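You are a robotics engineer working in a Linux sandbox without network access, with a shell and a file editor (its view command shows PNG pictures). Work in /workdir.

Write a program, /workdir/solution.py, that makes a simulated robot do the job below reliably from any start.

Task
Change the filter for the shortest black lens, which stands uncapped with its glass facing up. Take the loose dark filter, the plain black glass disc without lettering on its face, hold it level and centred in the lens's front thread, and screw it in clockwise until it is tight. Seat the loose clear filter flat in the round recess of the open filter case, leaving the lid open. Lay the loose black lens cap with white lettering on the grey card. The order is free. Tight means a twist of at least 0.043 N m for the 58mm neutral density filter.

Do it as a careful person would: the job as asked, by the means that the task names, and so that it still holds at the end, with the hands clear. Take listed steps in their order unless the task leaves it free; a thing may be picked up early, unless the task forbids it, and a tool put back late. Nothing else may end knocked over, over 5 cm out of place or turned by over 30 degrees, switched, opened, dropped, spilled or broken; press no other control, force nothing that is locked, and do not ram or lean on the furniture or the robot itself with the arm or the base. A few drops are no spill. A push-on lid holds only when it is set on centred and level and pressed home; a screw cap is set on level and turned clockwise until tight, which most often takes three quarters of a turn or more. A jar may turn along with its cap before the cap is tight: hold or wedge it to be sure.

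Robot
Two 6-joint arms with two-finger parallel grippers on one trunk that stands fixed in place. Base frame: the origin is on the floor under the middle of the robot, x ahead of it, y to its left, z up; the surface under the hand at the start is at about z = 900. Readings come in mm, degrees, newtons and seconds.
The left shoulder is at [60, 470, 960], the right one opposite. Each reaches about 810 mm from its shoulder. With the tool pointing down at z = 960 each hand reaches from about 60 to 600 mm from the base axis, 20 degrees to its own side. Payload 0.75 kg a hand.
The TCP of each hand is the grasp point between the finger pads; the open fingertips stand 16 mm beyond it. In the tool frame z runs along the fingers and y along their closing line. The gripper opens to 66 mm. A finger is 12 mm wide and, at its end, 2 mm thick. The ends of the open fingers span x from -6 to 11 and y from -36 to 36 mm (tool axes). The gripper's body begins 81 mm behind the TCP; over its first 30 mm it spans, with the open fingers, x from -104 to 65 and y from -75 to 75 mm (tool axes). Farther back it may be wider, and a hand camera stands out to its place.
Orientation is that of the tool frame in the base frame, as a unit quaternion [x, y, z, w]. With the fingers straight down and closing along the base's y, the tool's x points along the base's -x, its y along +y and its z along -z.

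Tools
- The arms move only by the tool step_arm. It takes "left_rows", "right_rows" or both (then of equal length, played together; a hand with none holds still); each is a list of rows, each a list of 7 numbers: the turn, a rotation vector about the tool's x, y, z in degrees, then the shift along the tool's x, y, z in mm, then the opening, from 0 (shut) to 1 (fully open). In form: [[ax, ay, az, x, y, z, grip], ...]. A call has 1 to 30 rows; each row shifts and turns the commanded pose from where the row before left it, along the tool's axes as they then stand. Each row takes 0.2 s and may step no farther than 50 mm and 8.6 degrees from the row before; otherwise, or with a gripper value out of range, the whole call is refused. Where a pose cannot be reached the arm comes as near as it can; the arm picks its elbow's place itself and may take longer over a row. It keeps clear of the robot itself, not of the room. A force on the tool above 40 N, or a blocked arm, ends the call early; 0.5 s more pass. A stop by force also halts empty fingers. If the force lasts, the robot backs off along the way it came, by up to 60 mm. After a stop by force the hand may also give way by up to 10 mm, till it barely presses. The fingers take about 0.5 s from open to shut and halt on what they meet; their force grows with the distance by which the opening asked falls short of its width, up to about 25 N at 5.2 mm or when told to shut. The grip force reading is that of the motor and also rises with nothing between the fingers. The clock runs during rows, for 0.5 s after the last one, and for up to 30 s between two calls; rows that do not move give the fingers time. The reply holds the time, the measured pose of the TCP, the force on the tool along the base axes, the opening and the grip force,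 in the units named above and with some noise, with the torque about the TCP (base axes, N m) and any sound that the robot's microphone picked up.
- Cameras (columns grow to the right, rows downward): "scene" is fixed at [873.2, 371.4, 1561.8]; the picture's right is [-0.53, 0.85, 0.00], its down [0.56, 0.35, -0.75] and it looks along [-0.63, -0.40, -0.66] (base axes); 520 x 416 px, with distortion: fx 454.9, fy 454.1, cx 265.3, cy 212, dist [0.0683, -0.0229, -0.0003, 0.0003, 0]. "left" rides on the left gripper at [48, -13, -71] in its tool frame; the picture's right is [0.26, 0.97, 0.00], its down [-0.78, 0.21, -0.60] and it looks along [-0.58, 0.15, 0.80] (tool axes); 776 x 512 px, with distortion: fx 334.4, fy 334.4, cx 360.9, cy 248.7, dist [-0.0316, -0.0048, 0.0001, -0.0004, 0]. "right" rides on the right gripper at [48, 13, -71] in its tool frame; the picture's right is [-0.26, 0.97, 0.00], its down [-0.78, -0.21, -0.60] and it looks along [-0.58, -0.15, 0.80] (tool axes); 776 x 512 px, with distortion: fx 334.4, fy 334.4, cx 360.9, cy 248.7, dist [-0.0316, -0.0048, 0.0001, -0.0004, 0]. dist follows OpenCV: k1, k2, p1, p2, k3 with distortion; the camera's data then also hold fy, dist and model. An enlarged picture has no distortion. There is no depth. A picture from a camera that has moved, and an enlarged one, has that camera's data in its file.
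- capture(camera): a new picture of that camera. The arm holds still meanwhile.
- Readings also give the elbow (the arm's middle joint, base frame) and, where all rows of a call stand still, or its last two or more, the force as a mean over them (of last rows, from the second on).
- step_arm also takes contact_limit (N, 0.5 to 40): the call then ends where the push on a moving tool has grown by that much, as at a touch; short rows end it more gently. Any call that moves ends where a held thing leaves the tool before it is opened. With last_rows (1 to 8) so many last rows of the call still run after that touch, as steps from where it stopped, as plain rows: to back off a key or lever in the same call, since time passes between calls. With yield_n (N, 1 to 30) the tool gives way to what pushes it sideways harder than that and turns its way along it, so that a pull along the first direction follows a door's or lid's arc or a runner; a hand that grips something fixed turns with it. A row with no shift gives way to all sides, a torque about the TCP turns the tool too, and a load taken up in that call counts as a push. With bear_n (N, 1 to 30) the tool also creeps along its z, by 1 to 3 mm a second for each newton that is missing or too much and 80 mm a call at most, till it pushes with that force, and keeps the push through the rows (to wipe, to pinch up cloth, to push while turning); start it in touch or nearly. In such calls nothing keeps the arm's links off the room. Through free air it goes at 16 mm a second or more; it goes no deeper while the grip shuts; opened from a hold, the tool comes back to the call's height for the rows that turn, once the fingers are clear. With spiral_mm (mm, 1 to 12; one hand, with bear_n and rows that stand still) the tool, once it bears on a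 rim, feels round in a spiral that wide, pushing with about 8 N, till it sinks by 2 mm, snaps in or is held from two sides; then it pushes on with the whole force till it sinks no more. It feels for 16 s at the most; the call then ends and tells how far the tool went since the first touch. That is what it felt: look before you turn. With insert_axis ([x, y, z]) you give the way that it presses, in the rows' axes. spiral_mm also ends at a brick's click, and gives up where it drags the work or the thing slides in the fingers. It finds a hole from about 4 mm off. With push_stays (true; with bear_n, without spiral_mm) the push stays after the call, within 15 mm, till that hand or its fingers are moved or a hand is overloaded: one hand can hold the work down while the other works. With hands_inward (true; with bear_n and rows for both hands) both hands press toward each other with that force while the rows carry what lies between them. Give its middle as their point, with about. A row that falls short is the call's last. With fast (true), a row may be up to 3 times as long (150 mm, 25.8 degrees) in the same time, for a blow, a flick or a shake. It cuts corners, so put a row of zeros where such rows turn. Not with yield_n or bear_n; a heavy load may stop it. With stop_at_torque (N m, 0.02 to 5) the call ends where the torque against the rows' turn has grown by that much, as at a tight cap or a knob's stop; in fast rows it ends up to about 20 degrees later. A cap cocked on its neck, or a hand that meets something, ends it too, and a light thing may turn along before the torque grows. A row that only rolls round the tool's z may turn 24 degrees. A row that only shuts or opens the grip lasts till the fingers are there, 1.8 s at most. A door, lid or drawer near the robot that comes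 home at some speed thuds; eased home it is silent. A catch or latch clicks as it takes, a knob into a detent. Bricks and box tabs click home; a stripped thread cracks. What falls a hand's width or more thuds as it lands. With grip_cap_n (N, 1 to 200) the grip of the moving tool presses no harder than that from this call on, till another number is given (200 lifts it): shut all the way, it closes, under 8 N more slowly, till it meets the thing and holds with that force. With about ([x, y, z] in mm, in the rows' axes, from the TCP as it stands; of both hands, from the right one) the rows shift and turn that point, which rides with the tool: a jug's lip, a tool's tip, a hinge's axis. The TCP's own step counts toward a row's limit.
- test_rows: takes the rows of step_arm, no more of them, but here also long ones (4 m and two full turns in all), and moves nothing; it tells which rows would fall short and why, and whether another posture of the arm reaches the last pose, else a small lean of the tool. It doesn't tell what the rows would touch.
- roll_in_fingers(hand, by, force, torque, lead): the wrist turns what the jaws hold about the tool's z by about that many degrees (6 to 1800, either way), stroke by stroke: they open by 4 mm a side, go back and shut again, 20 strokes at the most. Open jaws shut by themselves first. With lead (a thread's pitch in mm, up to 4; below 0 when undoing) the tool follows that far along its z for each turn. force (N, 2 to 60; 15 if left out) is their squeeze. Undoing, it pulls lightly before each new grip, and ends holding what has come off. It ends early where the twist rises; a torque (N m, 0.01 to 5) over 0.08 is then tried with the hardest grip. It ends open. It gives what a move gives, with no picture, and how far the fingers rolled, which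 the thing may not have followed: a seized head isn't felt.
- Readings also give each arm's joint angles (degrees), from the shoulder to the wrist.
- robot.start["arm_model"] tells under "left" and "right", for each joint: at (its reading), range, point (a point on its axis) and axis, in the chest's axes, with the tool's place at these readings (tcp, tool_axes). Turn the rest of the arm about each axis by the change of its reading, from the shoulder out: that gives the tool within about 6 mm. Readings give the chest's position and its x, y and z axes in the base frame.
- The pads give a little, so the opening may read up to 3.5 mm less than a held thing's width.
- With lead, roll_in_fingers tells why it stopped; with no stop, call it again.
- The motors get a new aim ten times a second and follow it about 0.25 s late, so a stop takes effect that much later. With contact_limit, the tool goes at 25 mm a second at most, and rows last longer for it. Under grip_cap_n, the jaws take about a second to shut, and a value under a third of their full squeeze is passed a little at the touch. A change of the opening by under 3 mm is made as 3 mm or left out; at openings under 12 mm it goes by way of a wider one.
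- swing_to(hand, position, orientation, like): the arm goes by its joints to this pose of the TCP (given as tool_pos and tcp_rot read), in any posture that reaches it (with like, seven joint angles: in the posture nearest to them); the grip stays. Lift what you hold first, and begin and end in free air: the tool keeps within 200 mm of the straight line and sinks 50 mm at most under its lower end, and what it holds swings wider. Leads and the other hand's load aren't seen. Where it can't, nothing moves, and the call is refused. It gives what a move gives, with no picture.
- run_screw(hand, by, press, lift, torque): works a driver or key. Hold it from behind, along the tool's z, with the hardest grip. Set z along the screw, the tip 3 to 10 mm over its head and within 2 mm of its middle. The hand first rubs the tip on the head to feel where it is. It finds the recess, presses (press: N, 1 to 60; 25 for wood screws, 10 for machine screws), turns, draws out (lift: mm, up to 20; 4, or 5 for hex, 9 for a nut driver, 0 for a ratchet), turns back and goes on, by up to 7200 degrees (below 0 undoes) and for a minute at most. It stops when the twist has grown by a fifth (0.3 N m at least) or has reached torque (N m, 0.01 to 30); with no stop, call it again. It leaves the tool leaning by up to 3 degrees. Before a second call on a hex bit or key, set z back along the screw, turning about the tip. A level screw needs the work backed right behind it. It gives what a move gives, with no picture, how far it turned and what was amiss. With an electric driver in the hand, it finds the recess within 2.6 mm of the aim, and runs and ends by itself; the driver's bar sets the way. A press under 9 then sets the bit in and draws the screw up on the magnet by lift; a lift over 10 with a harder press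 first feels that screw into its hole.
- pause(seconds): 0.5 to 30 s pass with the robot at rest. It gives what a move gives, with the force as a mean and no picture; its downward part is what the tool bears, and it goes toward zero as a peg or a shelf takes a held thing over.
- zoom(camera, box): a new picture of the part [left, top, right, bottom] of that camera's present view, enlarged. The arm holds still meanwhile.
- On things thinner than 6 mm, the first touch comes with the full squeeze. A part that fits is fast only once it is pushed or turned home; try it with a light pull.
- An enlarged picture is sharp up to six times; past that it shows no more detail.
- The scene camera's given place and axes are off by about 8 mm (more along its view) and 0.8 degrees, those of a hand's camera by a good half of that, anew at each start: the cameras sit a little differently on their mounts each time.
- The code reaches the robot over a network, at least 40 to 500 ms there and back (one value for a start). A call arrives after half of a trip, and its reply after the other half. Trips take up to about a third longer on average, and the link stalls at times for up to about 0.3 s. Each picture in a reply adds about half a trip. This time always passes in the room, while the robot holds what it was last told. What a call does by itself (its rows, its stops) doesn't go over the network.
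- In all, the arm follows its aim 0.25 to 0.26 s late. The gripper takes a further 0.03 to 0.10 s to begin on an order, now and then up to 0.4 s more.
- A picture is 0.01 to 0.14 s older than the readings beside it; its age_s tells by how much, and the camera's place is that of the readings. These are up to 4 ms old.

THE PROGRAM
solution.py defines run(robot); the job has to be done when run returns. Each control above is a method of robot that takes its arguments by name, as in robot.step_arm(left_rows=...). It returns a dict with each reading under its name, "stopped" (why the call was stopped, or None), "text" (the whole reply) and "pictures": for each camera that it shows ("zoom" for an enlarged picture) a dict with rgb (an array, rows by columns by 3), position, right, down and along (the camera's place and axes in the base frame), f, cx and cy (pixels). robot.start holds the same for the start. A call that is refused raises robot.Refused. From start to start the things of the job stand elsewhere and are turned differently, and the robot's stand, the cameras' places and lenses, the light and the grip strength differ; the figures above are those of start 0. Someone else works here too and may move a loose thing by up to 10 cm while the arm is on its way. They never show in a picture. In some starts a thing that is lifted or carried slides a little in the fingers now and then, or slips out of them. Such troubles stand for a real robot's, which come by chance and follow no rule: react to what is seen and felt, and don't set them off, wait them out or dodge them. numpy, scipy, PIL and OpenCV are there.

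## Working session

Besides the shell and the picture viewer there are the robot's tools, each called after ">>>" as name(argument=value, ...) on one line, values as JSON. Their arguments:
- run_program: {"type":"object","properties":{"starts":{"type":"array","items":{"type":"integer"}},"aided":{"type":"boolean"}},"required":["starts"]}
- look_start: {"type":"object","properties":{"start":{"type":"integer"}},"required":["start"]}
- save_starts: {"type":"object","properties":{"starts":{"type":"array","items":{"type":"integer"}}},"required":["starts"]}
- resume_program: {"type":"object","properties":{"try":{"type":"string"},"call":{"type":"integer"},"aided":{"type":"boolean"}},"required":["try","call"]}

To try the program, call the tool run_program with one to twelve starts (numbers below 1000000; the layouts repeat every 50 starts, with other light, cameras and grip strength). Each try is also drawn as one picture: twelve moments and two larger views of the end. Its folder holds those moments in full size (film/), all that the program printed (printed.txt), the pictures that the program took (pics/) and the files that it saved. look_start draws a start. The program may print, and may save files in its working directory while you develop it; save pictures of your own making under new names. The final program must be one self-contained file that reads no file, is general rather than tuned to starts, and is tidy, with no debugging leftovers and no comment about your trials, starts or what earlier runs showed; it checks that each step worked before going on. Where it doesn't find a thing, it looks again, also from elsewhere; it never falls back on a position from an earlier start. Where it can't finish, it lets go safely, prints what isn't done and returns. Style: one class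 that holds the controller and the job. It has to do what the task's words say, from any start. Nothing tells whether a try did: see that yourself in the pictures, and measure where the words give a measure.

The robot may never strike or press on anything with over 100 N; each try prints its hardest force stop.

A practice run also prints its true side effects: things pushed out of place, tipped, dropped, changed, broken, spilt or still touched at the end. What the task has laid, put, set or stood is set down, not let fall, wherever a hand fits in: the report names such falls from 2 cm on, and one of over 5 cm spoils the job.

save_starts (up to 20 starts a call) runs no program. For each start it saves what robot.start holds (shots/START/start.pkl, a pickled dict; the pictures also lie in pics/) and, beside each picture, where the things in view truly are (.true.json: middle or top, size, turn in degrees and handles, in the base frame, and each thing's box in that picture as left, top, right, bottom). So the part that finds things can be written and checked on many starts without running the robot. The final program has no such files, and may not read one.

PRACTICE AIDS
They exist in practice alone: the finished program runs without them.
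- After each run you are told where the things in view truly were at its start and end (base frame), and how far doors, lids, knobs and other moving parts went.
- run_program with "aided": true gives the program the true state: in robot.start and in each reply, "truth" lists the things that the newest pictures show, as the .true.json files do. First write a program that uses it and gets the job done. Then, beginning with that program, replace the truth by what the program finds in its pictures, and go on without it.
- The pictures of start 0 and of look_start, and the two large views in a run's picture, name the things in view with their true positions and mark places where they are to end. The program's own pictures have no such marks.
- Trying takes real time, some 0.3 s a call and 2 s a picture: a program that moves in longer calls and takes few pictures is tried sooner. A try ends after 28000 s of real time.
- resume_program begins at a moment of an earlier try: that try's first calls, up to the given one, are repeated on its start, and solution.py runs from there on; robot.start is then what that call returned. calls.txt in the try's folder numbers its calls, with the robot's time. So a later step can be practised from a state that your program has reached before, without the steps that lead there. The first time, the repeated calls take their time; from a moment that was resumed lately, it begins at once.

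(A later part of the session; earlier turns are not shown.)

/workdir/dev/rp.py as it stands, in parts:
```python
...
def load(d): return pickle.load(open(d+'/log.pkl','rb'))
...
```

>>> run_program(starts=[0], aided=true)

```text
start 0: the program ran to its end; ended at 75 s after 75 calls; force stops 0; side effects: none; picture: runs/024_start0/film.png
truly, at the start (base frame, mm): standard prime lens middle [380.0, -120.0, 936.0], turned -90.0 degrees; 58mm UV filter middle [405.0, 121.0, 903.0], turned 66.0 degrees; 58mm UV filter case top [511.0, 247.0, 903.0], turned -131.0 degrees; standard prime front cap middle [284.0, -168.0, 904.0], turned -169.0 degrees; plastic grey card middle [530.0, -71.0, 901.0], turned 84.0 degrees; standard lens focus ring middle [380.0, -120.0, 949.0], turned to 0.0 degrees (shut 0.0, open 110.0); standard prime rear cap middle [380.0, -120.0, 907.0], turned -90.0 degrees; 58mm neutral density filter middle [450.0, -220.0, 903.0], turned -90.0 degrees; 58mm UV filter case lid middle [451.0, 298.0, 905.0], turned to 175.0 degrees (shut 0.0, open 175.0); 58mm UV filter case middle [511.0, 247.0, 904.0], turned -131.0 degrees
truly, at the end (base frame, mm): standard prime lens middle [380.0, -120.0, 936.0], turned -90.0 degrees; 58mm UV filter middle [405.0, 121.0, 903.0], turned 66.0 degrees; 58mm UV filter case top [511.0, 247.0, 903.0], turned -131.0 degrees; standard prime front cap middle [284.0, -168.0, 904.0], turned -169.0 degrees; plastic grey card middle [530.0, -71.0, 901.0], turned 84.0 degrees; standard lens focus ring middle [380.0, -120.0, 949.0], turned to 0.0 degrees (shut 0.0, open 110.0); standard prime rear cap middle [380.0, -120.0, 907.0], turned -90.0 degrees; 58mm neutral density filter middle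 [450.0, -220.0, 903.0], turned -90.0 degrees; 58mm UV filter case middle [511.0, 247.0, 904.0], turned -131.0 degrees; 58mm UV filter case lid middle [451.0, 298.0, 905.0], turned to 175.0 degrees (shut 0.0, open 175.0); 58mm neutral density filter case lid middle [650.0, -227.0, 922.0], turned to -0.0 degrees (shut 0.0, open 175.0); 58mm neutral density filter case middle [652.0, -227.0, 913.0], turned -71.0 degrees; 77mm polarizing filter case lid middle [711.0, -205.0, 923.0], turned to -0.0 degrees (shut 0.0, open 175.0); 77mm polarizer ring middle [711.0, -205.0, 920.0], turned to -0.0 degrees (shut 0.0, open 360.0); 77mm polarizing filter middle [712.0, -205.0, 916.0], turned -56.0 degrees; 77mm polarizing filter case middle [713.0, -205.0, 914.0], turned -71.0 degrees
truly, parts that move: standard lens focus ring turns from 0 (shut) to 110 (open) degrees: 0 at the start, 0 to 0 on the way, 0 at the end; 58mm UV filter case lid turns from 0 (shut) to 175 (open) degrees: 175 at the start, 175 to 175 on the way, 175 at the end; 58mm neutral density filter case lid turns from 0 (shut) to 175 (open) degrees: -0 at the start, -0 to -0 on the way, -0 at the end; 77mm polarizing filter case lid turns from 0 (shut) to 175 (open) degrees: -0 at the start, -0 to -0 on the way, -0 at the end; 77mm polarizer ring turns from 0 (shut) to 360 (open) degrees: -0 at the start, -0 to -0 on the way, -0 at the end; 77mm UV filter case lid turns from 0 (shut) to 175 (open) degrees: -0 at the start, -0 to -0 on the way, -0 at the end
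(400, -250) T 88.0 rms [0.51 0.48 0.79 0.09 0.14 0.11] mean [0.19 0.3  0.2 ] rest [0.28 0.35 0.39]
(372, -40) S 41.0 rms [0.43 0.5  1.78 0.16 0.14 0.12] mean [ 0.12 -0.18  1.01] rest [0.39 0.37 0.7 ]
(372, -40) T 41.0 rms [0.56 0.63 1.5  0.24 0.13 0.1 ] mean [0.26 0.16 0.49] rest [0.39 0.27 2.44]
```

```bash
python3 - <<'E'
import pickle,numpy as np
np.set_printoptions(suppress=True,linewidth=200,precision=2)
D=pickle.load(open('/workdir/runs/024_start0/x1.pkl','rb'))
for part in (D[:14],D[28:]):
  for jn in (0,1,2,4):
    R=np.array([(goal[jn]-q0[jn],q[jn]-q0[jn],lead[jn]-q[jn]) for _,var,q0,goal,lead,q,_ in part]); R=R[R[:,0].argsort()]
    print('joint',jn); print(' want   ',R[:,0]); print(' moved  ',R[:,1]); print(' lead-q ',R[:,2])
E
```

```text
joint 0
 want    [-0.25 -0.22 -0.09 -0.07 -0.02 -0.01 -0.01  0.01  0.04  0.05  0.05  0.1   0.11  0.19]
 moved   [-0.19 -0.12 -0.01 -0.03  0.03 -0.01  0.01 -0.    0.05  0.03 -0.    0.13  0.11  0.16]
 lead-q  [-0.19 -0.23 -0.21 -0.17 -0.05  0.   -0.01  0.01  0.12  0.14  0.19  0.1   0.13  0.17]
joint 1
 want    [-0.47 -0.25 -0.21 -0.21 -0.15 -0.11 -0.1  -0.09 -0.06 -0.04 -0.03  0.08  0.21  0.48]
 moved   [-0.36 -0.11  0.01 -0.05 -0.15 -0.26  0.03 -0.   -0.03 -0.02 -0.02  0.08  0.46  0.57]
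 lead-q  [-2.18 -2.21 -2.3  -2.23 -2.07 -1.92 -2.2  -2.17 -2.11 -1.08 -1.08 -0.05 -0.3  -0.15]
joint 2
 want    [-0.22 -0.2  -0.09 -0.08 -0.06  0.01  0.05  0.13  0.2   0.24  0.27  0.41  0.61  0.98]
 moved   [-0.42 -0.33 -0.66 -0.28 -0.36 -0.01 -0.03  0.1   0.24  0.08  0.18  0.18  0.52  1.02]
 lead-q  [-0.8  -0.87 -0.43 -0.8  -0.7  -0.43 -0.37  0.13  0.06  0.26  0.19  0.34  0.19  0.06]
joint 4
 want    [-1.1  -0.51 -0.28 -0.23 -0.23 -0.17 -0.14 -0.08 -0.04  0.07  0.18  0.22  0.23  0.35]
 moved   [-1.25 -0.09 -0.26 -0.08 -0.01 -0.09 -0.31 -0.09  0.    0.19  0.48  0.17  0.47  0.52]
 lead-q  [-0.16 -0.72 -0.31 -0.45 -0.51 -0.38 -0.13 -0.3  -0.04 -0.12  0.    0.35  0.07  0.13]
joint 0
 want    [-0.1  -0.09 -0.09 -0.04 -0.02 -0.    0.    0.01  0.03  0.09  0.1   0.11  0.12  0.12]
 moved   [ 0.03 -0.02 -0.08 -0.06 -0.01 -0.    0.04 -0.   -0.03  0.02  0.02  0.07  0.03  0.01]
 lead-q  [-0.26 -0.19 -0.14 -0.12 -0.01  0.   -0.04  0.01  0.06  0.21  0.21  0.17  0.22  0.24]
joint 1
 want    [-0.58 -0.51 -0.33 -0.16 -0.16 -0.03  0.05  0.16  0.19  0.2   0.23  0.24  0.37  0.38]
 moved   [-0.12 -0.6  -0.33 -0.02  0.13 -0.01  0.11  0.    0.25 -0.08  0.03  0.15  0.52  0.3 ]
 lead-q  [-3.17 -2.61 -2.7  -2.84 -2.99 -1.56 -0.45 -0.22 -0.44 -0.1  -0.18 -0.29 -0.54 -0.3 ]
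joint 2
 want    [-0.61 -0.51 -0.5  -0.48 -0.41 -0.31 -0.2  -0.07  0.26  0.29  0.37  0.48  1.44  1.72]
 moved   [-0.46 -0.8  -0.77 -1.12 -1.09 -0.27 -0.7  -0.29  0.06  1.07  0.66  0.35  1.78  1.28]
 lead-q  [-1.15 -0.71 -0.73 -0.36 -0.32 -1.04 -0.5  -0.78  0.3  -0.69 -0.19  0.23 -0.23  0.54]
joint 4
 want    [-1.12 -1.07 -0.22 -0.11 -0.08 -0.01  0.    0.1   0.24  0.44  0.44  0.47  0.48  0.59]
 moved   [-1.42 -0.79 -0.15 -0.72 -0.32  0.07  0.03  0.18  0.17  0.89  0.52  0.53  0.31  1.14]
 lead-q  [-0.01 -0.58 -0.37  0.31 -0.06 -0.08 -0.03  0.22  0.37 -0.16  0.22  0.24  0.46 -0.25]
```

```bash
cd /workdir && cat dev/mk.sh && wc -l dev/p1.py dev/p2.py dev/p3.py && cat dev/p1.py
```

```text
cd /workdir/dev; cat p1.py p2.py p3.py "$@" > ../solution.py; python3 -c "import ast;ast.parse(open('/workdir/solution.py').read())"
  371 dev/p1.py
  178 dev/p2.py
  472 dev/p3.py
 1021 total
"""Change a lens filter with two soft arms.

Each arm first calibrates itself against the things on the table, since its readings are some
degrees off. From then on it measures every part close up, beside its own fingertips, just before
it acts on it, and looks again afterwards. Lengths are in mm and angles in degrees.
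"""
from types import SimpleNamespace

import cv2
import numpy as np
from scipy.optimize import least_squares
from scipy.spatial.transform import Rotation

TABLE = 900.0
UP = np.array([0.0, 0.0, 1.0])
JOINTS = [0, 1, 3, 4, 5, 6]                  # the readings list one joint that doesn't move
SIDE = {"left": 1, "right": -1}
ZONE = np.array([[225.0, -520.0], [720.0, 560.0]])      # the part of the table that is searched
TIP = 15.6                                   # from the TCP to the fingertips
STRETCH = 3.0                                # what is left of an arm's reach, and of a joint's range
# Usual errors of an arm: its joints' zeros, the turn and shift of its base, those of its camera.
ERROR_SIZES = np.array([1.0, 1.0, 1.0, 3.0, 3.0, 3.0, 0.3, 0.3, 0.3, 5.0, 5.0, 5.0, 4.0, 4.0, 4.0, 0.4, 0.4, 0.4])
FLOOR = np.diag([0.15, 0.15, 0.15, 0.3, 0.3]) ** 2      # what no sighting is better than
# By how much the command leads each joint as it turns backward and forward, to begin with.
LAG = [[-0.17, -2.3, -1.1, -0.2, -0.5, -0.3], [0.17, -0.2, 0.2, 0.2, 0.5, 0.3]]
PRESS = np.array([0, 1.25, 0.45, 0, 0, 0])   # the further lead with which the tool pushes straight down
GAMMA = 1.6                                  # from a pixel's value to its light
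STILL = np.array([0.03, 0.04, 0.06, 0.07, 0.07, 0.3])      # a joint this near its goal is left alone

CRUISE = 105.0                               # the fingertips' height over the table between places
HOVER = 18.0                                 # their height over a thing that is being measured
BITE = 3.6                                   # their height over the foot of a disc that they hold
GRIP_X = {"dark": 0.3, "clear": 3.5, "cap": 4.5}      # a disc's middle in the tool; the dark one is to spin on its axis
SQUEEZE = 22.0                               # N
LEANS = range(0, 41, 4)
LOOKOUTS = [(260, 160, 0), (270, 350, 0), (420, 150, -20), (380, 260, -110), (400, 160, 110)]      # x, y, yaw
# Calibration views: which of two things, yaw from the arm's bearing, lean, distance short of it, height.
VIEWS = [(0, 0, 0, 0, 105), (0, 120, 0, 10, 105), (0, -120, 0, 10, 105), (0, 0, 15, 0, 105), (0, -30, 0, 50, 170),
         (1, -70, 0, 0, 105), (1, 70, 0, 30, 105)]
BULK = {"dark": (31, 7), "clear": (31, 7), "cap": (31, 8), "lens": (41, 64), "case": (52, 7), "card": (78, 2)}
STROKE = 330.0                               # what the wrist can roll in one go
THREAD = 720.0                               # from the first bite of the thread to its seat
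TWIST = 0.05                                 # N m, a little over what counts as tight


# ---------------------------------------------------------------------------------------- geometry

def unit(v):
    return v / np.linalg.norm(v, axis=-1, keepdims=True)


def turn(vector):
    """Rotation matrix of a rotation vector."""
    return Rotation.from_rotvec(np.asarray(vector, float), degrees=True).as_matrix()


def turned(matrix):
    """Rotation vector of a rotation matrix."""
    return Rotation.from_matrix(matrix).as_rotvec(degrees=True)


def heading(yaw):
    return np.array([np.cos(np.radians(yaw)), np.sin(np.radians(yaw)), 0.0])


def attitude(yaw, lean=0.0):
    """Tool axes with the fingers down, leaning about their closing line toward the heading yaw."""
    return turn([0, 0, yaw]) @ turn([0, -lean, 0]) @ np.diag([-1.0, 1.0, -1.0])


def on_table(xy, height=0.0):
    return np.array([xy[0], xy[1], TABLE + height])


def solid(profile, half=(0.0, 0.0), hollow=False):
    """A stack of (radius, height) rings, or of rectangles if half their sides are given."""
    profile = np.array(profile, float)
    rings = [profile[:1]] + [np.linspace(a, b, int(abs(b[1] - a[1]) / 2.6) + 2)[1:]
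                             for a, b in zip(profile, profile[1:])]
    return SimpleNamespace(rings=np.vstack(rings), half=np.array(half), hollow=hollow,
                           radius=profile[:, 0].max() + np.hypot(*half), height=profile[:, 1].max())


# Seen from above, a wall mirrors the table and only the top rim shows; seen aslant, the whole body does.
RIMS = {
    "clear": solid([(30.0, 7.0)]),
    "dark": solid([(30.0, 7.0)]),
    "cap": solid([(30.05, 7.0)]),
    "lens": solid([(34.66, 60.6), (33.1, 63.0)]),
    "case": solid([(0.0, 3.0)], half=(33.5, 37.0)),
    "card": solid([(0.0, 2.0)], half=(65.0, 50.0)),
}
BODIES = {
    "dark": solid([(29.0, 0.0), (30.0, 2.0), (30.0, 7.0)]),
    "lens": solid([(33.0, 0.0), (33.4, 14.0), (36.5, 25.0), (36.5, 54.3), (34.7, 60.5), (33.1, 63.0)]),
}
APERTURE = solid([(26.3, 5.0)], hollow=True)              # the opening of a filter's ring
# The three straight edges that outline the end of the open finger on the tool's +y side.
FINGER_EDGES = np.array([[[0.04, 33.0, 15.60], [6.82, 33.0, 15.54]],
                         [[-2.12, 33.19, 13.61], [-9.20, 35.13, -6.39]],
                         [[8.68, 36.57, 13.53], [11.10, 41.71, 1.53]]])
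FINGER = np.array([(x, y, TIP - back) for back in range(0, 96, 6)
                   for x in (-2 - 0.35 * back, 9 + 0.2 * back) for y in (33, 36 + 0.43 * back)])
HAND = np.vstack([FINGER, FINGER * [1, -1, 1], [(64, y, -58) for y in range(-36, 37, 18)],
                  [(x, y, -81) for x in range(-104, 66, 24) for y in range(-75, 76, 25)]])


# ---------------------------------------------------------------------------------------- pictures

def picture(raw):
    """A picture with its camera's data; wood is bright in "warm" even where it lies in shadow."""
    rgb = cv2.GaussianBlur(raw["rgb"].astype(np.float32), (0, 0), 0.6)
    axes = np.array([raw["right"], raw["down"], raw["along"]]).T
    return SimpleNamespace(
        eye=np.array(raw["position"], float), axes=Rotation.from_matrix(axes).as_matrix(),
        f=np.array([raw["f"], raw.get("fy", raw["f"])]), c=np.array([raw["cx"], raw["cy"]]),
        k=np.array(raw.get("dist", [0.0, 0.0])), size=np.array(rgb.shape[1::-1]),
        grey=rgb @ np.float32([0.5, 0.4, 0.1]), warm=np.maximum(rgb @ np.float32([1.9, 0.0, -1.62]), 0) + 10,
        yellow=(rgb[..., 0] - rgb[..., 2]) / (rgb[..., 0] + rgb[..., 2] + 30))


def pixels(pic, points):
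    """Pixels of points given in the camera's frame."""
    x = np.clip(points[..., :2] / np.maximum(points[..., 2:], 1.0), -1.6, 1.6)
    r2 = (x ** 2).sum(-1, keepdims=True)
    return x * (1 + pic.k[0] * r2 + pic.k[1] * r2 ** 2) * pic.f + pic.c


def rays(pic, uv):
    """Rays through pixels, in the camera's frame."""
    x = bent = (uv - pic.c) / pic.f
    for _ in range(6):
        r2 = (x ** 2).sum(-1, keepdims=True)
        x = bent / (1 + pic.k[0] * r2 + pic.k[1] * r2 ** 2)
    return np.concatenate([x, np.ones_like(x[..., :1])], -1)


def sample(image, uv):
    """Values at a two-dimensional array of pixels; NaN outside the image."""
    uv = uv.astype(np.float32)
    return cv2.remap(image, uv[..., 0], uv[..., 1], cv2.INTER_LINEAR, borderValue=np.nan)


def hide_fingers(pic, eye, axes):
    """Blank the open fingers in the picture of a camera that sits at eye in the tool frame."""
    for side in (1, -1):
        hull = cv2.convexHull(pixels(pic, (FINGER[:48] * [1, side, 1] - eye) @ axes).astype(np.int32))
        for image in (pic.grey, pic.warm, pic.yellow):
            cv2.fillConvexPoly(image, hull, np.nan)


def edge_marks(pic, points, along, outward):
    """Pixel, direction and outward normal of edge points given in the camera's frame."""
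    uv = pixels(pic, points)
    tangent = unit(pixels(pic, points + 0.1 * along) - uv + 1e-9)
    normal = tangent[:, ::-1] * [1, -1]
    flip = np.sign(((pixels(pic, points + 0.1 * outward) - uv) * normal).sum(1))
    return uv, tangent, normal * flip[:, None]


def find_edges(image, marks, reach, sign=1):
    """The strongest step from dark to light (sign 1) within reach pixels of each mark."""
    uv, tangent, normal = marks
    reach = round(reach)
    steps = np.arange(-reach - 4, reach + 4.1, 0.5)
    line = uv[:, None] + normal[:, None] * steps[:, None]
    values = np.mean([sample(image, line + k * tangent[:, None]) for k in (-1.2, 0, 1.2)], 0)
    log = np.log(values + 25)
    rise = np.nan_to_num(sign * (log[:, 8:] - log[:, :-8]))[:, 4:-4]
    best = rise.argmax(1) + 8
    light = np.take_along_axis(values, best[:, None] + sign * np.arange(-7, 8), 1) ** GAMMA
    low = np.minimum.accumulate(light[:, ::-1], 1)[:, ::-1]
    share = (low - low[:, :1]) / (low[:, -1:] - low[:, :1] + 1e-6)
    place = steps[best] + sign * (3.75 - 0.5 * share.sum(1))
    return uv + normal * place[:, None], (rise.max(1) > 0.3) & np.isfinite(place)


def miss(shape, centre, axes, directions):
    """By how much rays from the camera pass outside the outline of a shape."""
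    eye, d = -centre @ axes, directions @ axes
    xy = eye[:2] + ((shape.rings[:, 1] - eye[2]) / d[:, 2:])[..., None] * d[:, None, :2]
    over = np.abs(xy) - shape.half
    out = np.hypot(*np.maximum(over, 0).T).T + np.minimum(over.max(-1), 0) - shape.rings[:, 0]
    return out.max(1) if shape.hollow else out.min(1)


def outline(pic, shape, centre, axes, count=96):
    """Marks along the outline of a shape that stands at centre, in the camera's frame."""
    angle = (np.arange(count) + 0.5) * 2 * np.pi / count
    out = np.stack([np.cos(angle), np.sin(angle), 0 * angle], 1)
    base = 0 * out
    if shape.half.any():
        base = out / np.abs(out).max(1, keepdims=True)
        out = np.trunc(base * 1.000001)
        base = base * np.append(shape.half, 0)
    rings = base[:, None] + out[:, None] * shape.rings[:, :1] + UP * shape.rings[:, 1:]
    rings = centre + rings @ axes.T
    outermost = np.abs(miss(shape, centre, axes, rings.reshape(-1, 3))).reshape(count, -1).argmin(1)
    return edge_marks(pic, rings[np.arange(count), outermost], np.cross(UP, out) @ axes.T, out @ axes.T)


def fit_outline(pic, shape, centre, axes, slack, tilt=4.0, rise=100.0):
    """Fit a shape to its outline, from a guess that is good to slack mm, tilt degrees and rise mm of height.

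    Returns its pose in the camera's frame, the share of the outline that was seen, and the
    covariance of the position and the tilt.
    """
    scale = np.linalg.norm(centre + axes[:, 2] * shape.height) / pic.f[0]
    reach, x = max(slack / scale, 3.0), np.zeros(6)
    stiff = 2 / np.array([100, 100, rise, tilt, tilt, 10])
    for reach in np.append(np.geomspace(reach, 3.0, int(np.log(reach / 3) / 0.7 + 1.5)), 3.0):
        marks = outline(pic, shape, centre + axes @ x[:3], axes @ turn(x[3:]))
        (uv, found), (other, also) = [find_edges(image, marks, reach, -1 if shape.hollow else 1)
                                      for image in (pic.warm, pic.grey)]
        uv, found = np.where(found[:, None], uv, other), found | also
        if found.sum() < 20:
            return None
        seen, noise = rays(pic, uv[found]), max(0.25 * reach * scale, 0.12)

        def misses(y):
            return miss(shape, centre + axes @ y[:3], axes @ turn(y[3:]), seen) / noise

        fit = least_squares(lambda y: np.append(soften(misses(y)), stiff * y), x,
                            method="lm", max_nfev=60, xtol=1e-4, ftol=1e-4)
        x = fit.x
    good = np.abs(misses(x)) < 1.6
    rows, centre = fit.jac[:-6][good], centre + axes @ x[:3]
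    rows[:, :3] = rows[:, :3] @ axes.T
    cover = np.linalg.inv(rows.T @ rows * 0.6 + np.diag([0.01, 0.01, 0.01, 0.003, 0.003, 0.01]))[:5, :5]
    cover[:3, :3] += np.outer(centre, centre) * (0.001 + 0.3 * scale / shape.radius) ** 2
    return SimpleNamespace(centre=centre, axes=axes @ turn(x[3:]), share=good.sum() / len(found), cover=cover)


def soften(residuals):
    """Residuals whose squares add up to the Cauchy loss, so that stray ones count little."""
    return np.sign(residuals) * np.sqrt(np.log1p(residuals ** 2))


def propose(pic, eye, axes, far):
    """Rough places (shape's name, xy, yaw) of what looks like a thing of the job from this pose."""
    cell = 2.0
    low, high = np.maximum(ZONE[0] - 70, eye[:2] - far), np.minimum(ZONE[1] + 70, eye[:2] + far)
    grid = np.stack(np.meshgrid(*[np.arange(a, b, cell) for a, b in zip(low, high)]), -1)
    uv = pixels(pic, (np.dstack([grid, np.full(grid.shape[:2], TABLE)]) - eye) @ axes)
    log, yellow = np.log(sample(pic.grey, uv) + 25), sample(pic.yellow, uv)
    darkest = cv2.erode(np.nan_to_num(log, nan=9.0), cv2.getStructuringElement(cv2.MORPH_ELLIPSE, (5, 5)))
    log = np.nan_to_num(log)
    spots = grid[::2, ::2]
    usable = (log[::2, ::2] > 0) & ((spots > ZONE[0]) & (spots < ZONE[1])).all(-1)
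    usable &= np.linalg.norm(spots - eye[:2], axis=-1) < far - 60
    if not usable.any():
        return []
    ways = np.array([heading(a)[:2] for a in range(0, 360, 15)])
    proposals = []

    def peaks(score, least):
        score = score * usable
        for _ in range(4):
            i = np.unravel_index(score.argmax(), score.shape)
            if score[i] < least:
                break
            yield i
            score = score * (np.linalg.norm(spots - spots[i], axis=-1) > 40)

    def step(light, dark):
        return np.clip(sample(log, (light - low) / cell) - sample(darkest, (dark - low) / cell), 0, 0.7) / 0.7

    for name, rings in (("dark", [(30, 4)]), ("case", [(31, 4)]), ("lens", [(35, 60)]),
                        ("lens", [(33, 0), (37, 25), (37, 54), (33, 63)])):
        radius, height = np.array(rings, float).T
        grow = (eye[2] - TABLE) / (eye[2] - TABLE - height)
        offset = spots[usable] - eye[:2]
        ring = ((offset @ ways.T)[..., None] * grow + radius * grow).argmax(-1)
        rim = eye[:2] + grow[ring, None] * (offset[:, None] + radius[ring, None] * ways)
        if name == "case":
            votes = np.minimum(step(rim - 7 * ways, rim + 2 * ways), step(rim - 18 * ways, rim + 2 * ways))
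        else:
            votes = step(rim + 6 * ways, rim - 2 * ways)
        score = np.zeros(usable.shape, np.float32)
        score[usable] = np.nan_to_num(votes).mean(1)
        for i in peaks(cv2.blur(score, (3, 3)) * 0.5 + score * 0.5, 0.6):
            around = np.nan_to_num(sample(log, (spots[i] + 42 * ways[None] - low) / cell))[0]
            yaw = np.angle(around @ (ways @ [1, 1j]) ** 4, deg=True) / 4
            proposals += [(name, spots[i], yaw + extra) for extra in ((0, 90) if name == "case" else (0,))]

    wood = np.nan_to_num(yellow) > 0.5 * np.nanpercentile(yellow, 85)
    plain = ~wood & (log > np.percentile(log[wood], 50) - 0.85) if wood.any() else wood
    box = np.stack(np.meshgrid(*[np.arange(-100.0, 101, 2 * cell)] * 2), -1)
    scores = []
    for yaw in range(0, 180, 15):
        out = (np.abs(box @ turn([0, 0, yaw])[:2, :2]) - RIMS["card"].half).max(-1)
        shares = [cv2.filter2D(mask[::2, ::2].astype(np.float32), -1, part / part.sum(), borderType=cv2.BORDER_CONSTANT)
                  for mask, part in ((plain, (out < -3) & (out > -20)), (wood, (out > 3) & (out < 15)))]
        scores.append(shares[0] * shares[1])
    return proposals + [("card", spots[i], 15.0 * np.argmax(scores, 0)[i]) for i in peaks(np.max(scores, 0), 0.4)]


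def face_of(pic, fit):
    """Which of the three discs this is, by its face; None if it is none of them or can't be told."""
    xy = np.stack(np.meshgrid(*[np.arange(-38.0, 38.1, 0.5)] * 2), -1)
    uv = pixels(pic, fit.centre + np.dstack([xy, np.full(xy.shape[:2], 6.0)]) @ fit.axes.T)
    grey, yellow, radius = sample(pic.grey, uv), sample(pic.yellow, uv), np.linalg.norm(xy, axis=-1)
    inside, around = radius < 20, (radius > 35) & np.isfinite(grey)
    if np.isnan(grey[inside]).any() or not around.any():
        return None
    ground = np.percentile(grey[around], 70)
    if np.percentile(grey[inside], 25) > 0.55 * ground:
        return "clear" if np.median(yellow[inside]) > 0.6 * np.median(yellow[around]) else None
    grey = cv2.GaussianBlur(np.nan_to_num(grey), (0, 0), 1.2)
    strokes = cv2.morphologyEx(grey, cv2.MORPH_TOPHAT, np.ones((19, 19))) / ground
    strokes = cv2.blur(strokes, (7, 7))
    run = np.arange(-15.0, 15.1)[:, None]
    lines = np.array([run * heading(a)[:2] + side * heading(a + 90)[:2] for a in range(0, 180, 6) for side in range(-4, 5, 2)])
    lettering = np.percentile(sample(strokes, 2 * lines + 76), 20, axis=1).max()
    return "cap" if lettering > 0.06 else "dark" if lettering < 0.04 else None


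def detect(pic, eye, axes, far, doubt):
    """The things of the job in a picture taken from a pose that is known to doubt degrees."""
    found = {}
    for kind, xy, yaw in propose(pic, eye, axes, far):
        centre = (on_table(xy) - eye) @ axes
        distance = np.linalg.norm(centre)
        steep = eye[2] - TABLE > 0.75 * distance
        for shape in [BODIES.get(kind, RIMS[kind])] + [RIMS[kind]] * bool(steep and kind in BODIES):
            fit = fit_outline(pic, shape, centre, axes.T @ turn([0, 0, yaw]), 14 if kind == "card" else 8, doubt + 1)
            if fit is None or fit.share < (0.6 if kind == "card" else 0.68):
                continue
            if abs((eye + axes @ fit.centre)[2] - TABLE) > 6 + distance * (0.03 + 0.02 * doubt):
                continue
            name = face_of(pic, fit) if kind == "dark" else kind
            if name and (name not in found or fit.share > found[name].share):
                found[name] = fit
    return found


def fit_fingers(pic, eye, axes, slack):
    """Edges of the open fingertips, as pairs (edge's ends in the tool frame, rays), or None.

    The camera is guessed to sit at eye with these axes in the tool frame, to within slack mm.
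    """
    edges = np.vstack([FINGER_EDGES, FINGER_EDGES * [1, -1, 1]])
    ends = np.repeat(edges, 12, 0)
    along = ends[:, 1] - ends[:, 0]
    points = ends[:, 0] + along * np.tile(np.linspace(0, 1, 12), 6)[:, None]
    outward = points - np.array([1.0, 0.0, 8.0]) - [0, 34, 0] * np.sign(points)

    def marks(x):
        at, to = eye + x[:3], turn(x[3:]) @ axes
        return edge_marks(pic, (points - at) @ to, unit(along) @ to, unit(outward) @ to)

    def misses(x):
        planes = unit(np.cross(ends[found, 0] - eye - x[:3], along[found]))
        return (seen @ (turn(x[3:]) @ axes).T * planes).sum(1) * pic.f[0]

    x = np.zeros(6)
    uv, tangent, normal = marks(x)
    span = np.arange(-1, 1.001, 0.02) * slack * pic.f[0] / 100
    shifts = np.stack(np.meshgrid(span, span), -1).reshape(-1, 1, 2)
    log = np.log(pic.grey + 25)
    votes = np.clip(np.nan_to_num(sample(log, uv + shifts + 5 * normal) - sample(log, uv + shifts - 5 * normal)), -0.7, 0.7)
    uv = uv + np.repeat([shifts[half.mean(1).argmax(), 0] for half in np.hsplit(votes, 2)], 36, 0)
    for reach in (12, 6, 3):
        uv, found = find_edges(pic.grey, (uv, tangent, normal), reach)
        if found.sum() < 66:
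            return None
        seen = unit(rays(pic, uv[found]))
        x = least_squares(lambda y: np.append(soften(misses(y) * 4 / reach), y[3:]), x, method="lm").x
        uv, tangent, normal = marks(x)
    good = np.abs(misses(x)) < 1.2
    return (ends[found][good], seen[good]) if good.sum() >= 62 else None
```

```bash
cd /workdir && cat dev/p2.py
```

```text
# --------------------------------------------------------------------------------------------- arms

def new_arm(name, start):
    """What is known of an arm: its model, its errors so far, and what its camera has seen."""
    model = start["arm_model"][name]
    chest = np.array(start["chest position"])
    axis = np.array(model["axis"])[JOINTS]
    tool, camera = Rotation.from_quat(start[name + "_tcp_rot"]).as_matrix(), picture(start["pictures"][name])
    return SimpleNamespace(
        name=name, at=np.array(model["at"])[JOINTS], range=np.array(model["range"])[JOINTS],
        point=np.array(model["point"])[JOINTS] + chest, axis=unit(axis), tcp=model["tcp"] + chest,
        axes=Rotation.from_matrix(np.transpose(model["tool_axes"])).as_matrix(),
        spin=np.sign(axis[5] @ model["tool_axes"][2]),
        camera=camera, eye=(camera.eye - start[name + "_tool_pos"]) @ tool, gaze=tool.T @ camera.axes,
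        errors=np.zeros(len(ERROR_SIZES)), fingers=None, calibrated=False, parked=False,
        q=None, aim=None, lag=np.array(LAG), grip=1.0, held=None)


def forward(arm, q):
    """Position and axes of the tool by the bare model, and their derivatives by the joints."""
    spins = turn(((q - arm.at)[..., None] * arm.axis).reshape(-1, 3)).reshape(q.shape + (3, 3))
    shift, axes, points, lines = np.zeros(q.shape[:-1] + (3,)), np.eye(3), [], []
    for i, point in enumerate(arm.point):
        points.append(shift + axes @ point)
        axes = axes @ spins[..., i, :, :]
        lines.append(axes @ arm.axis[i])
        shift = points[-1] - axes @ point
    position, lines = shift + axes @ arm.tcp, np.array(lines)
    slopes = np.concatenate([np.radians(np.cross(lines, position - np.array(points))), lines], -1)
    return position, axes @ arm.axes, slopes.T


def refine(arm, q, position, axes):
    """Joint angles near q that agree with a pose as it is read, which is finer than they are."""
    now, facing, slopes = forward(arm, q)
    off = np.append(position - now, turned(axes @ facing.T))
    return q + np.linalg.solve(slopes.T @ slopes + np.eye(6), slopes.T @ off)


def tool_pose(arm, q, errors=None):
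    """Where the tool truly is at these joint readings."""
    errors = arm.errors if errors is None else errors
    position, axes, _ = forward(arm, q + errors[:6])
    base = turn(errors[6:9])
    return (position - arm.point[1]) @ base.T + arm.point[1] + errors[9:12], base @ axes


def camera_mount(arm, errors=None):
    """Place and axes of a hand's camera in its tool frame."""
    errors = arm.errors if errors is None else errors
    return arm.eye + errors[12:15], turn(errors[15:18]) @ arm.gaze


def camera_pose(arm, q, errors=None):
    position, axes = tool_pose(arm, q, errors)
    eye, gaze = camera_mount(arm, errors)
    return position + axes @ eye, axes @ gaze


def joints_for(arm, position, axes, near=None, spare=STRETCH / 2):
    """The joint readings at which the tool truly has this pose, or None if that leaves less reach to spare."""
    base = turn(arm.errors[6:9])
    position, axes = (position - arm.point[1] - arm.errors[9:12]) @ base + arm.point[1], base.T @ axes
    links = np.linalg.norm(np.diff([arm.point[1], arm.point[2], arm.point[4], arm.tcp], axis=0), axis=1)
    if np.linalg.norm(position - links[2] * axes[:, 2] - arm.point[1]) > links[0] + links[1] - spare:
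        return None
    q = arm.at if near is None else near + arm.errors[:6]
    for _ in range(40):
        now, turned_to, slopes = forward(arm, q)
        step = np.linalg.lstsq(slopes, np.append(position - now, turned(axes @ turned_to.T)), rcond=None)[0]
        q = q + step / max(1.0, np.abs(step[:5]).max() / 12)
        if np.abs(step).max() < 1e-3:
            q = (q - arm.errors[:6] + 180) % 360 - 180
            return q if (np.abs(q - arm.range.mean(1)) < np.ptp(arm.range, axis=1) / 2 - min(spare, STRETCH)).all() else None
    return None


def bearing(arm, spot):
    return np.degrees(np.arctan2(spot[1] - arm.point[1, 1], spot[0] - arm.point[1, 0]))


def distance(arm, spot):
    return np.linalg.norm((spot - arm.point[1])[:2])


def tips(arm):
    """The point between the fingertips, and the tool's axes."""
    position, axes = tool_pose(arm, arm.q)
    return position + TIP * axes[:, 2], axes


def leaning(arm, tip, axes, spare):
    """The tool's pose with the fingertips at a point, leaning outward as far as the arm's reach needs."""
    for lean in np.arange(0, 45, 0.5):
        tilted = turn(-lean * heading(bearing(arm, tip) + 90)) @ axes
        if joints_for(arm, tip - TIP * tilted[:, 2], tilted, spare=spare) is not None:
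            return tip - TIP * tilted[:, 2], tilted
    raise Setback("a place is out of reach")


def gripping(name, spot, axes):
    """The point between the fingertips when they hold a disc that has its foot at a spot."""
    return spot + UP * BITE - GRIP_X[name] * axes[:, 0]


def on_plane(eye, axes, point):
    """The place on the table of what a camera sees at a point."""
    ray = axes @ point
    return on_table(eye + ray * (TABLE - eye[2]) / ray[2])


def calibrate(arm, seen):
    """Estimate the errors of an arm's readings and of its camera's mount from what it has seen."""
    q, centres = np.array([s.q for s in seen]), np.array([s.fit.centre for s in seen])
    frames = np.array([s.fit.axes for s in seen])
    weights = np.array([np.linalg.cholesky(np.linalg.inv(s.fit.cover + FLOOR)).T for s in seen])

    def misses(x, marks, scale):
        errors, spots = x[:18], np.column_stack([x[18:].reshape(-1, 2), np.full(marks.max() + 1, TABLE)])
        eyes, axes = camera_pose(arm, q, errors)
        up = np.degrees(np.einsum("ni,nij->nj", axes[:, 2], frames))
        off = np.column_stack([np.einsum("ni,nij->nj", spots[marks] - eyes, axes) - centres, -up[:, 1], up[:, 0]])
        parts = [scale * soften(np.einsum("nij,nj->ni", weights, off).ravel() / scale), errors / ERROR_SIZES]
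        if arm.fingers:
            ends, directions = arm.fingers
            eye, gaze = camera_mount(arm, errors)
            planes = unit(np.cross(ends[:, 0] - eye, ends[:, 1] - ends[:, 0]))
            parts.append((directions @ gaze.T * planes).sum(1) / 0.003)
        return np.concatenate(parts)

    for jump, scale in ((70.0, 20.0), (70.0, 4.0), (5.0, 2.0)):
        spots, marks, latest = [], [], {}
        for s in seen:
            spot = on_plane(*camera_pose(arm, s.q), s.fit.centre)[:2]
            if s.name not in latest or np.linalg.norm(spot - spots[latest[s.name]]) > jump:
                latest[s.name] = len(spots)
                spots.append(spot)
            marks.append(latest[s.name])
        fit = least_squares(misses, np.append(arm.errors, spots), args=(np.array(marks), scale),
                            method="lm", x_scale="jac", max_nfev=600, ftol=1e-4)
        arm.errors = fit.x[:18]
    arm.calibrated = True


def straight_path(arm, position, axes, pace):
    """Joint angles along a smooth, straight way to a true pose, and the way each joint turns there."""
    goal = joints_for(arm, position, axes)
    start, facing = tool_pose(arm, arm.q)
    bend = np.arccos(min(facing[:, 2] @ axes[:, 2], 1))
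    swing = np.degrees(np.cross(facing[:, 2], axes[:, 2])) / np.sinc(bend / np.pi)
    roll = turned((turn(swing) @ facing).T @ axes)[2]
    roll += 360 * round((arm.spin * (goal[5] - arm.q[5]) - roll) / 360)
    count = int(1.5 * max(np.linalg.norm(position - start) / pace, np.degrees(bend) / 4, abs(roll) / 8)) + 1
    shares = 0.5 - 0.5 * np.cos(np.linspace(0, np.pi, count + 1))
    path = [arm.q]
    for share in shares[1:-1]:
        q = joints_for(arm, start + share * (position - start),
                       turn(share * swing) @ facing @ turn([0, 0, share * roll]), path[-1])
        path.append(arm.q + share * (goal - arm.q) if q is None else q)
    path = np.array(path + [goal])
    rates = np.diff(path, axis=0) / np.diff(shares)[:, None]
    return path, (np.sign(rates) * (np.abs(rates) > STILL))[[0, *range(count)]]


def learn_lag(arm, ways, far):
    """Update by how much the command leads the joints; gravity's part changes on a far move, friction's stays."""
    surprise = (arm.aim - arm.q - arm.lag.mean(0)) * np.abs(ways) - ways * np.ptp(arm.lag, axis=0) / 2
    gain = 0.7 if far else np.where(ways == [[-1], [1]], 0.45, 0.3)
    arm.lag = np.sort(arm.lag + gain * np.clip(surprise, -1.0, 1.0), 0)


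def rows_between(start, end):
    """Rows, without the opening, that take the command from one pose to another."""
    spin, shift = turned(start[1].T @ end[1]), (end[0] - start[0]) @ start[1]
    count = int(max(np.linalg.norm(spin) / 8.5, np.linalg.norm(shift) / 48)) + 1
    return [np.append(spin, shift @ turn(spin * i / count)) / count for i in range(count)]
```

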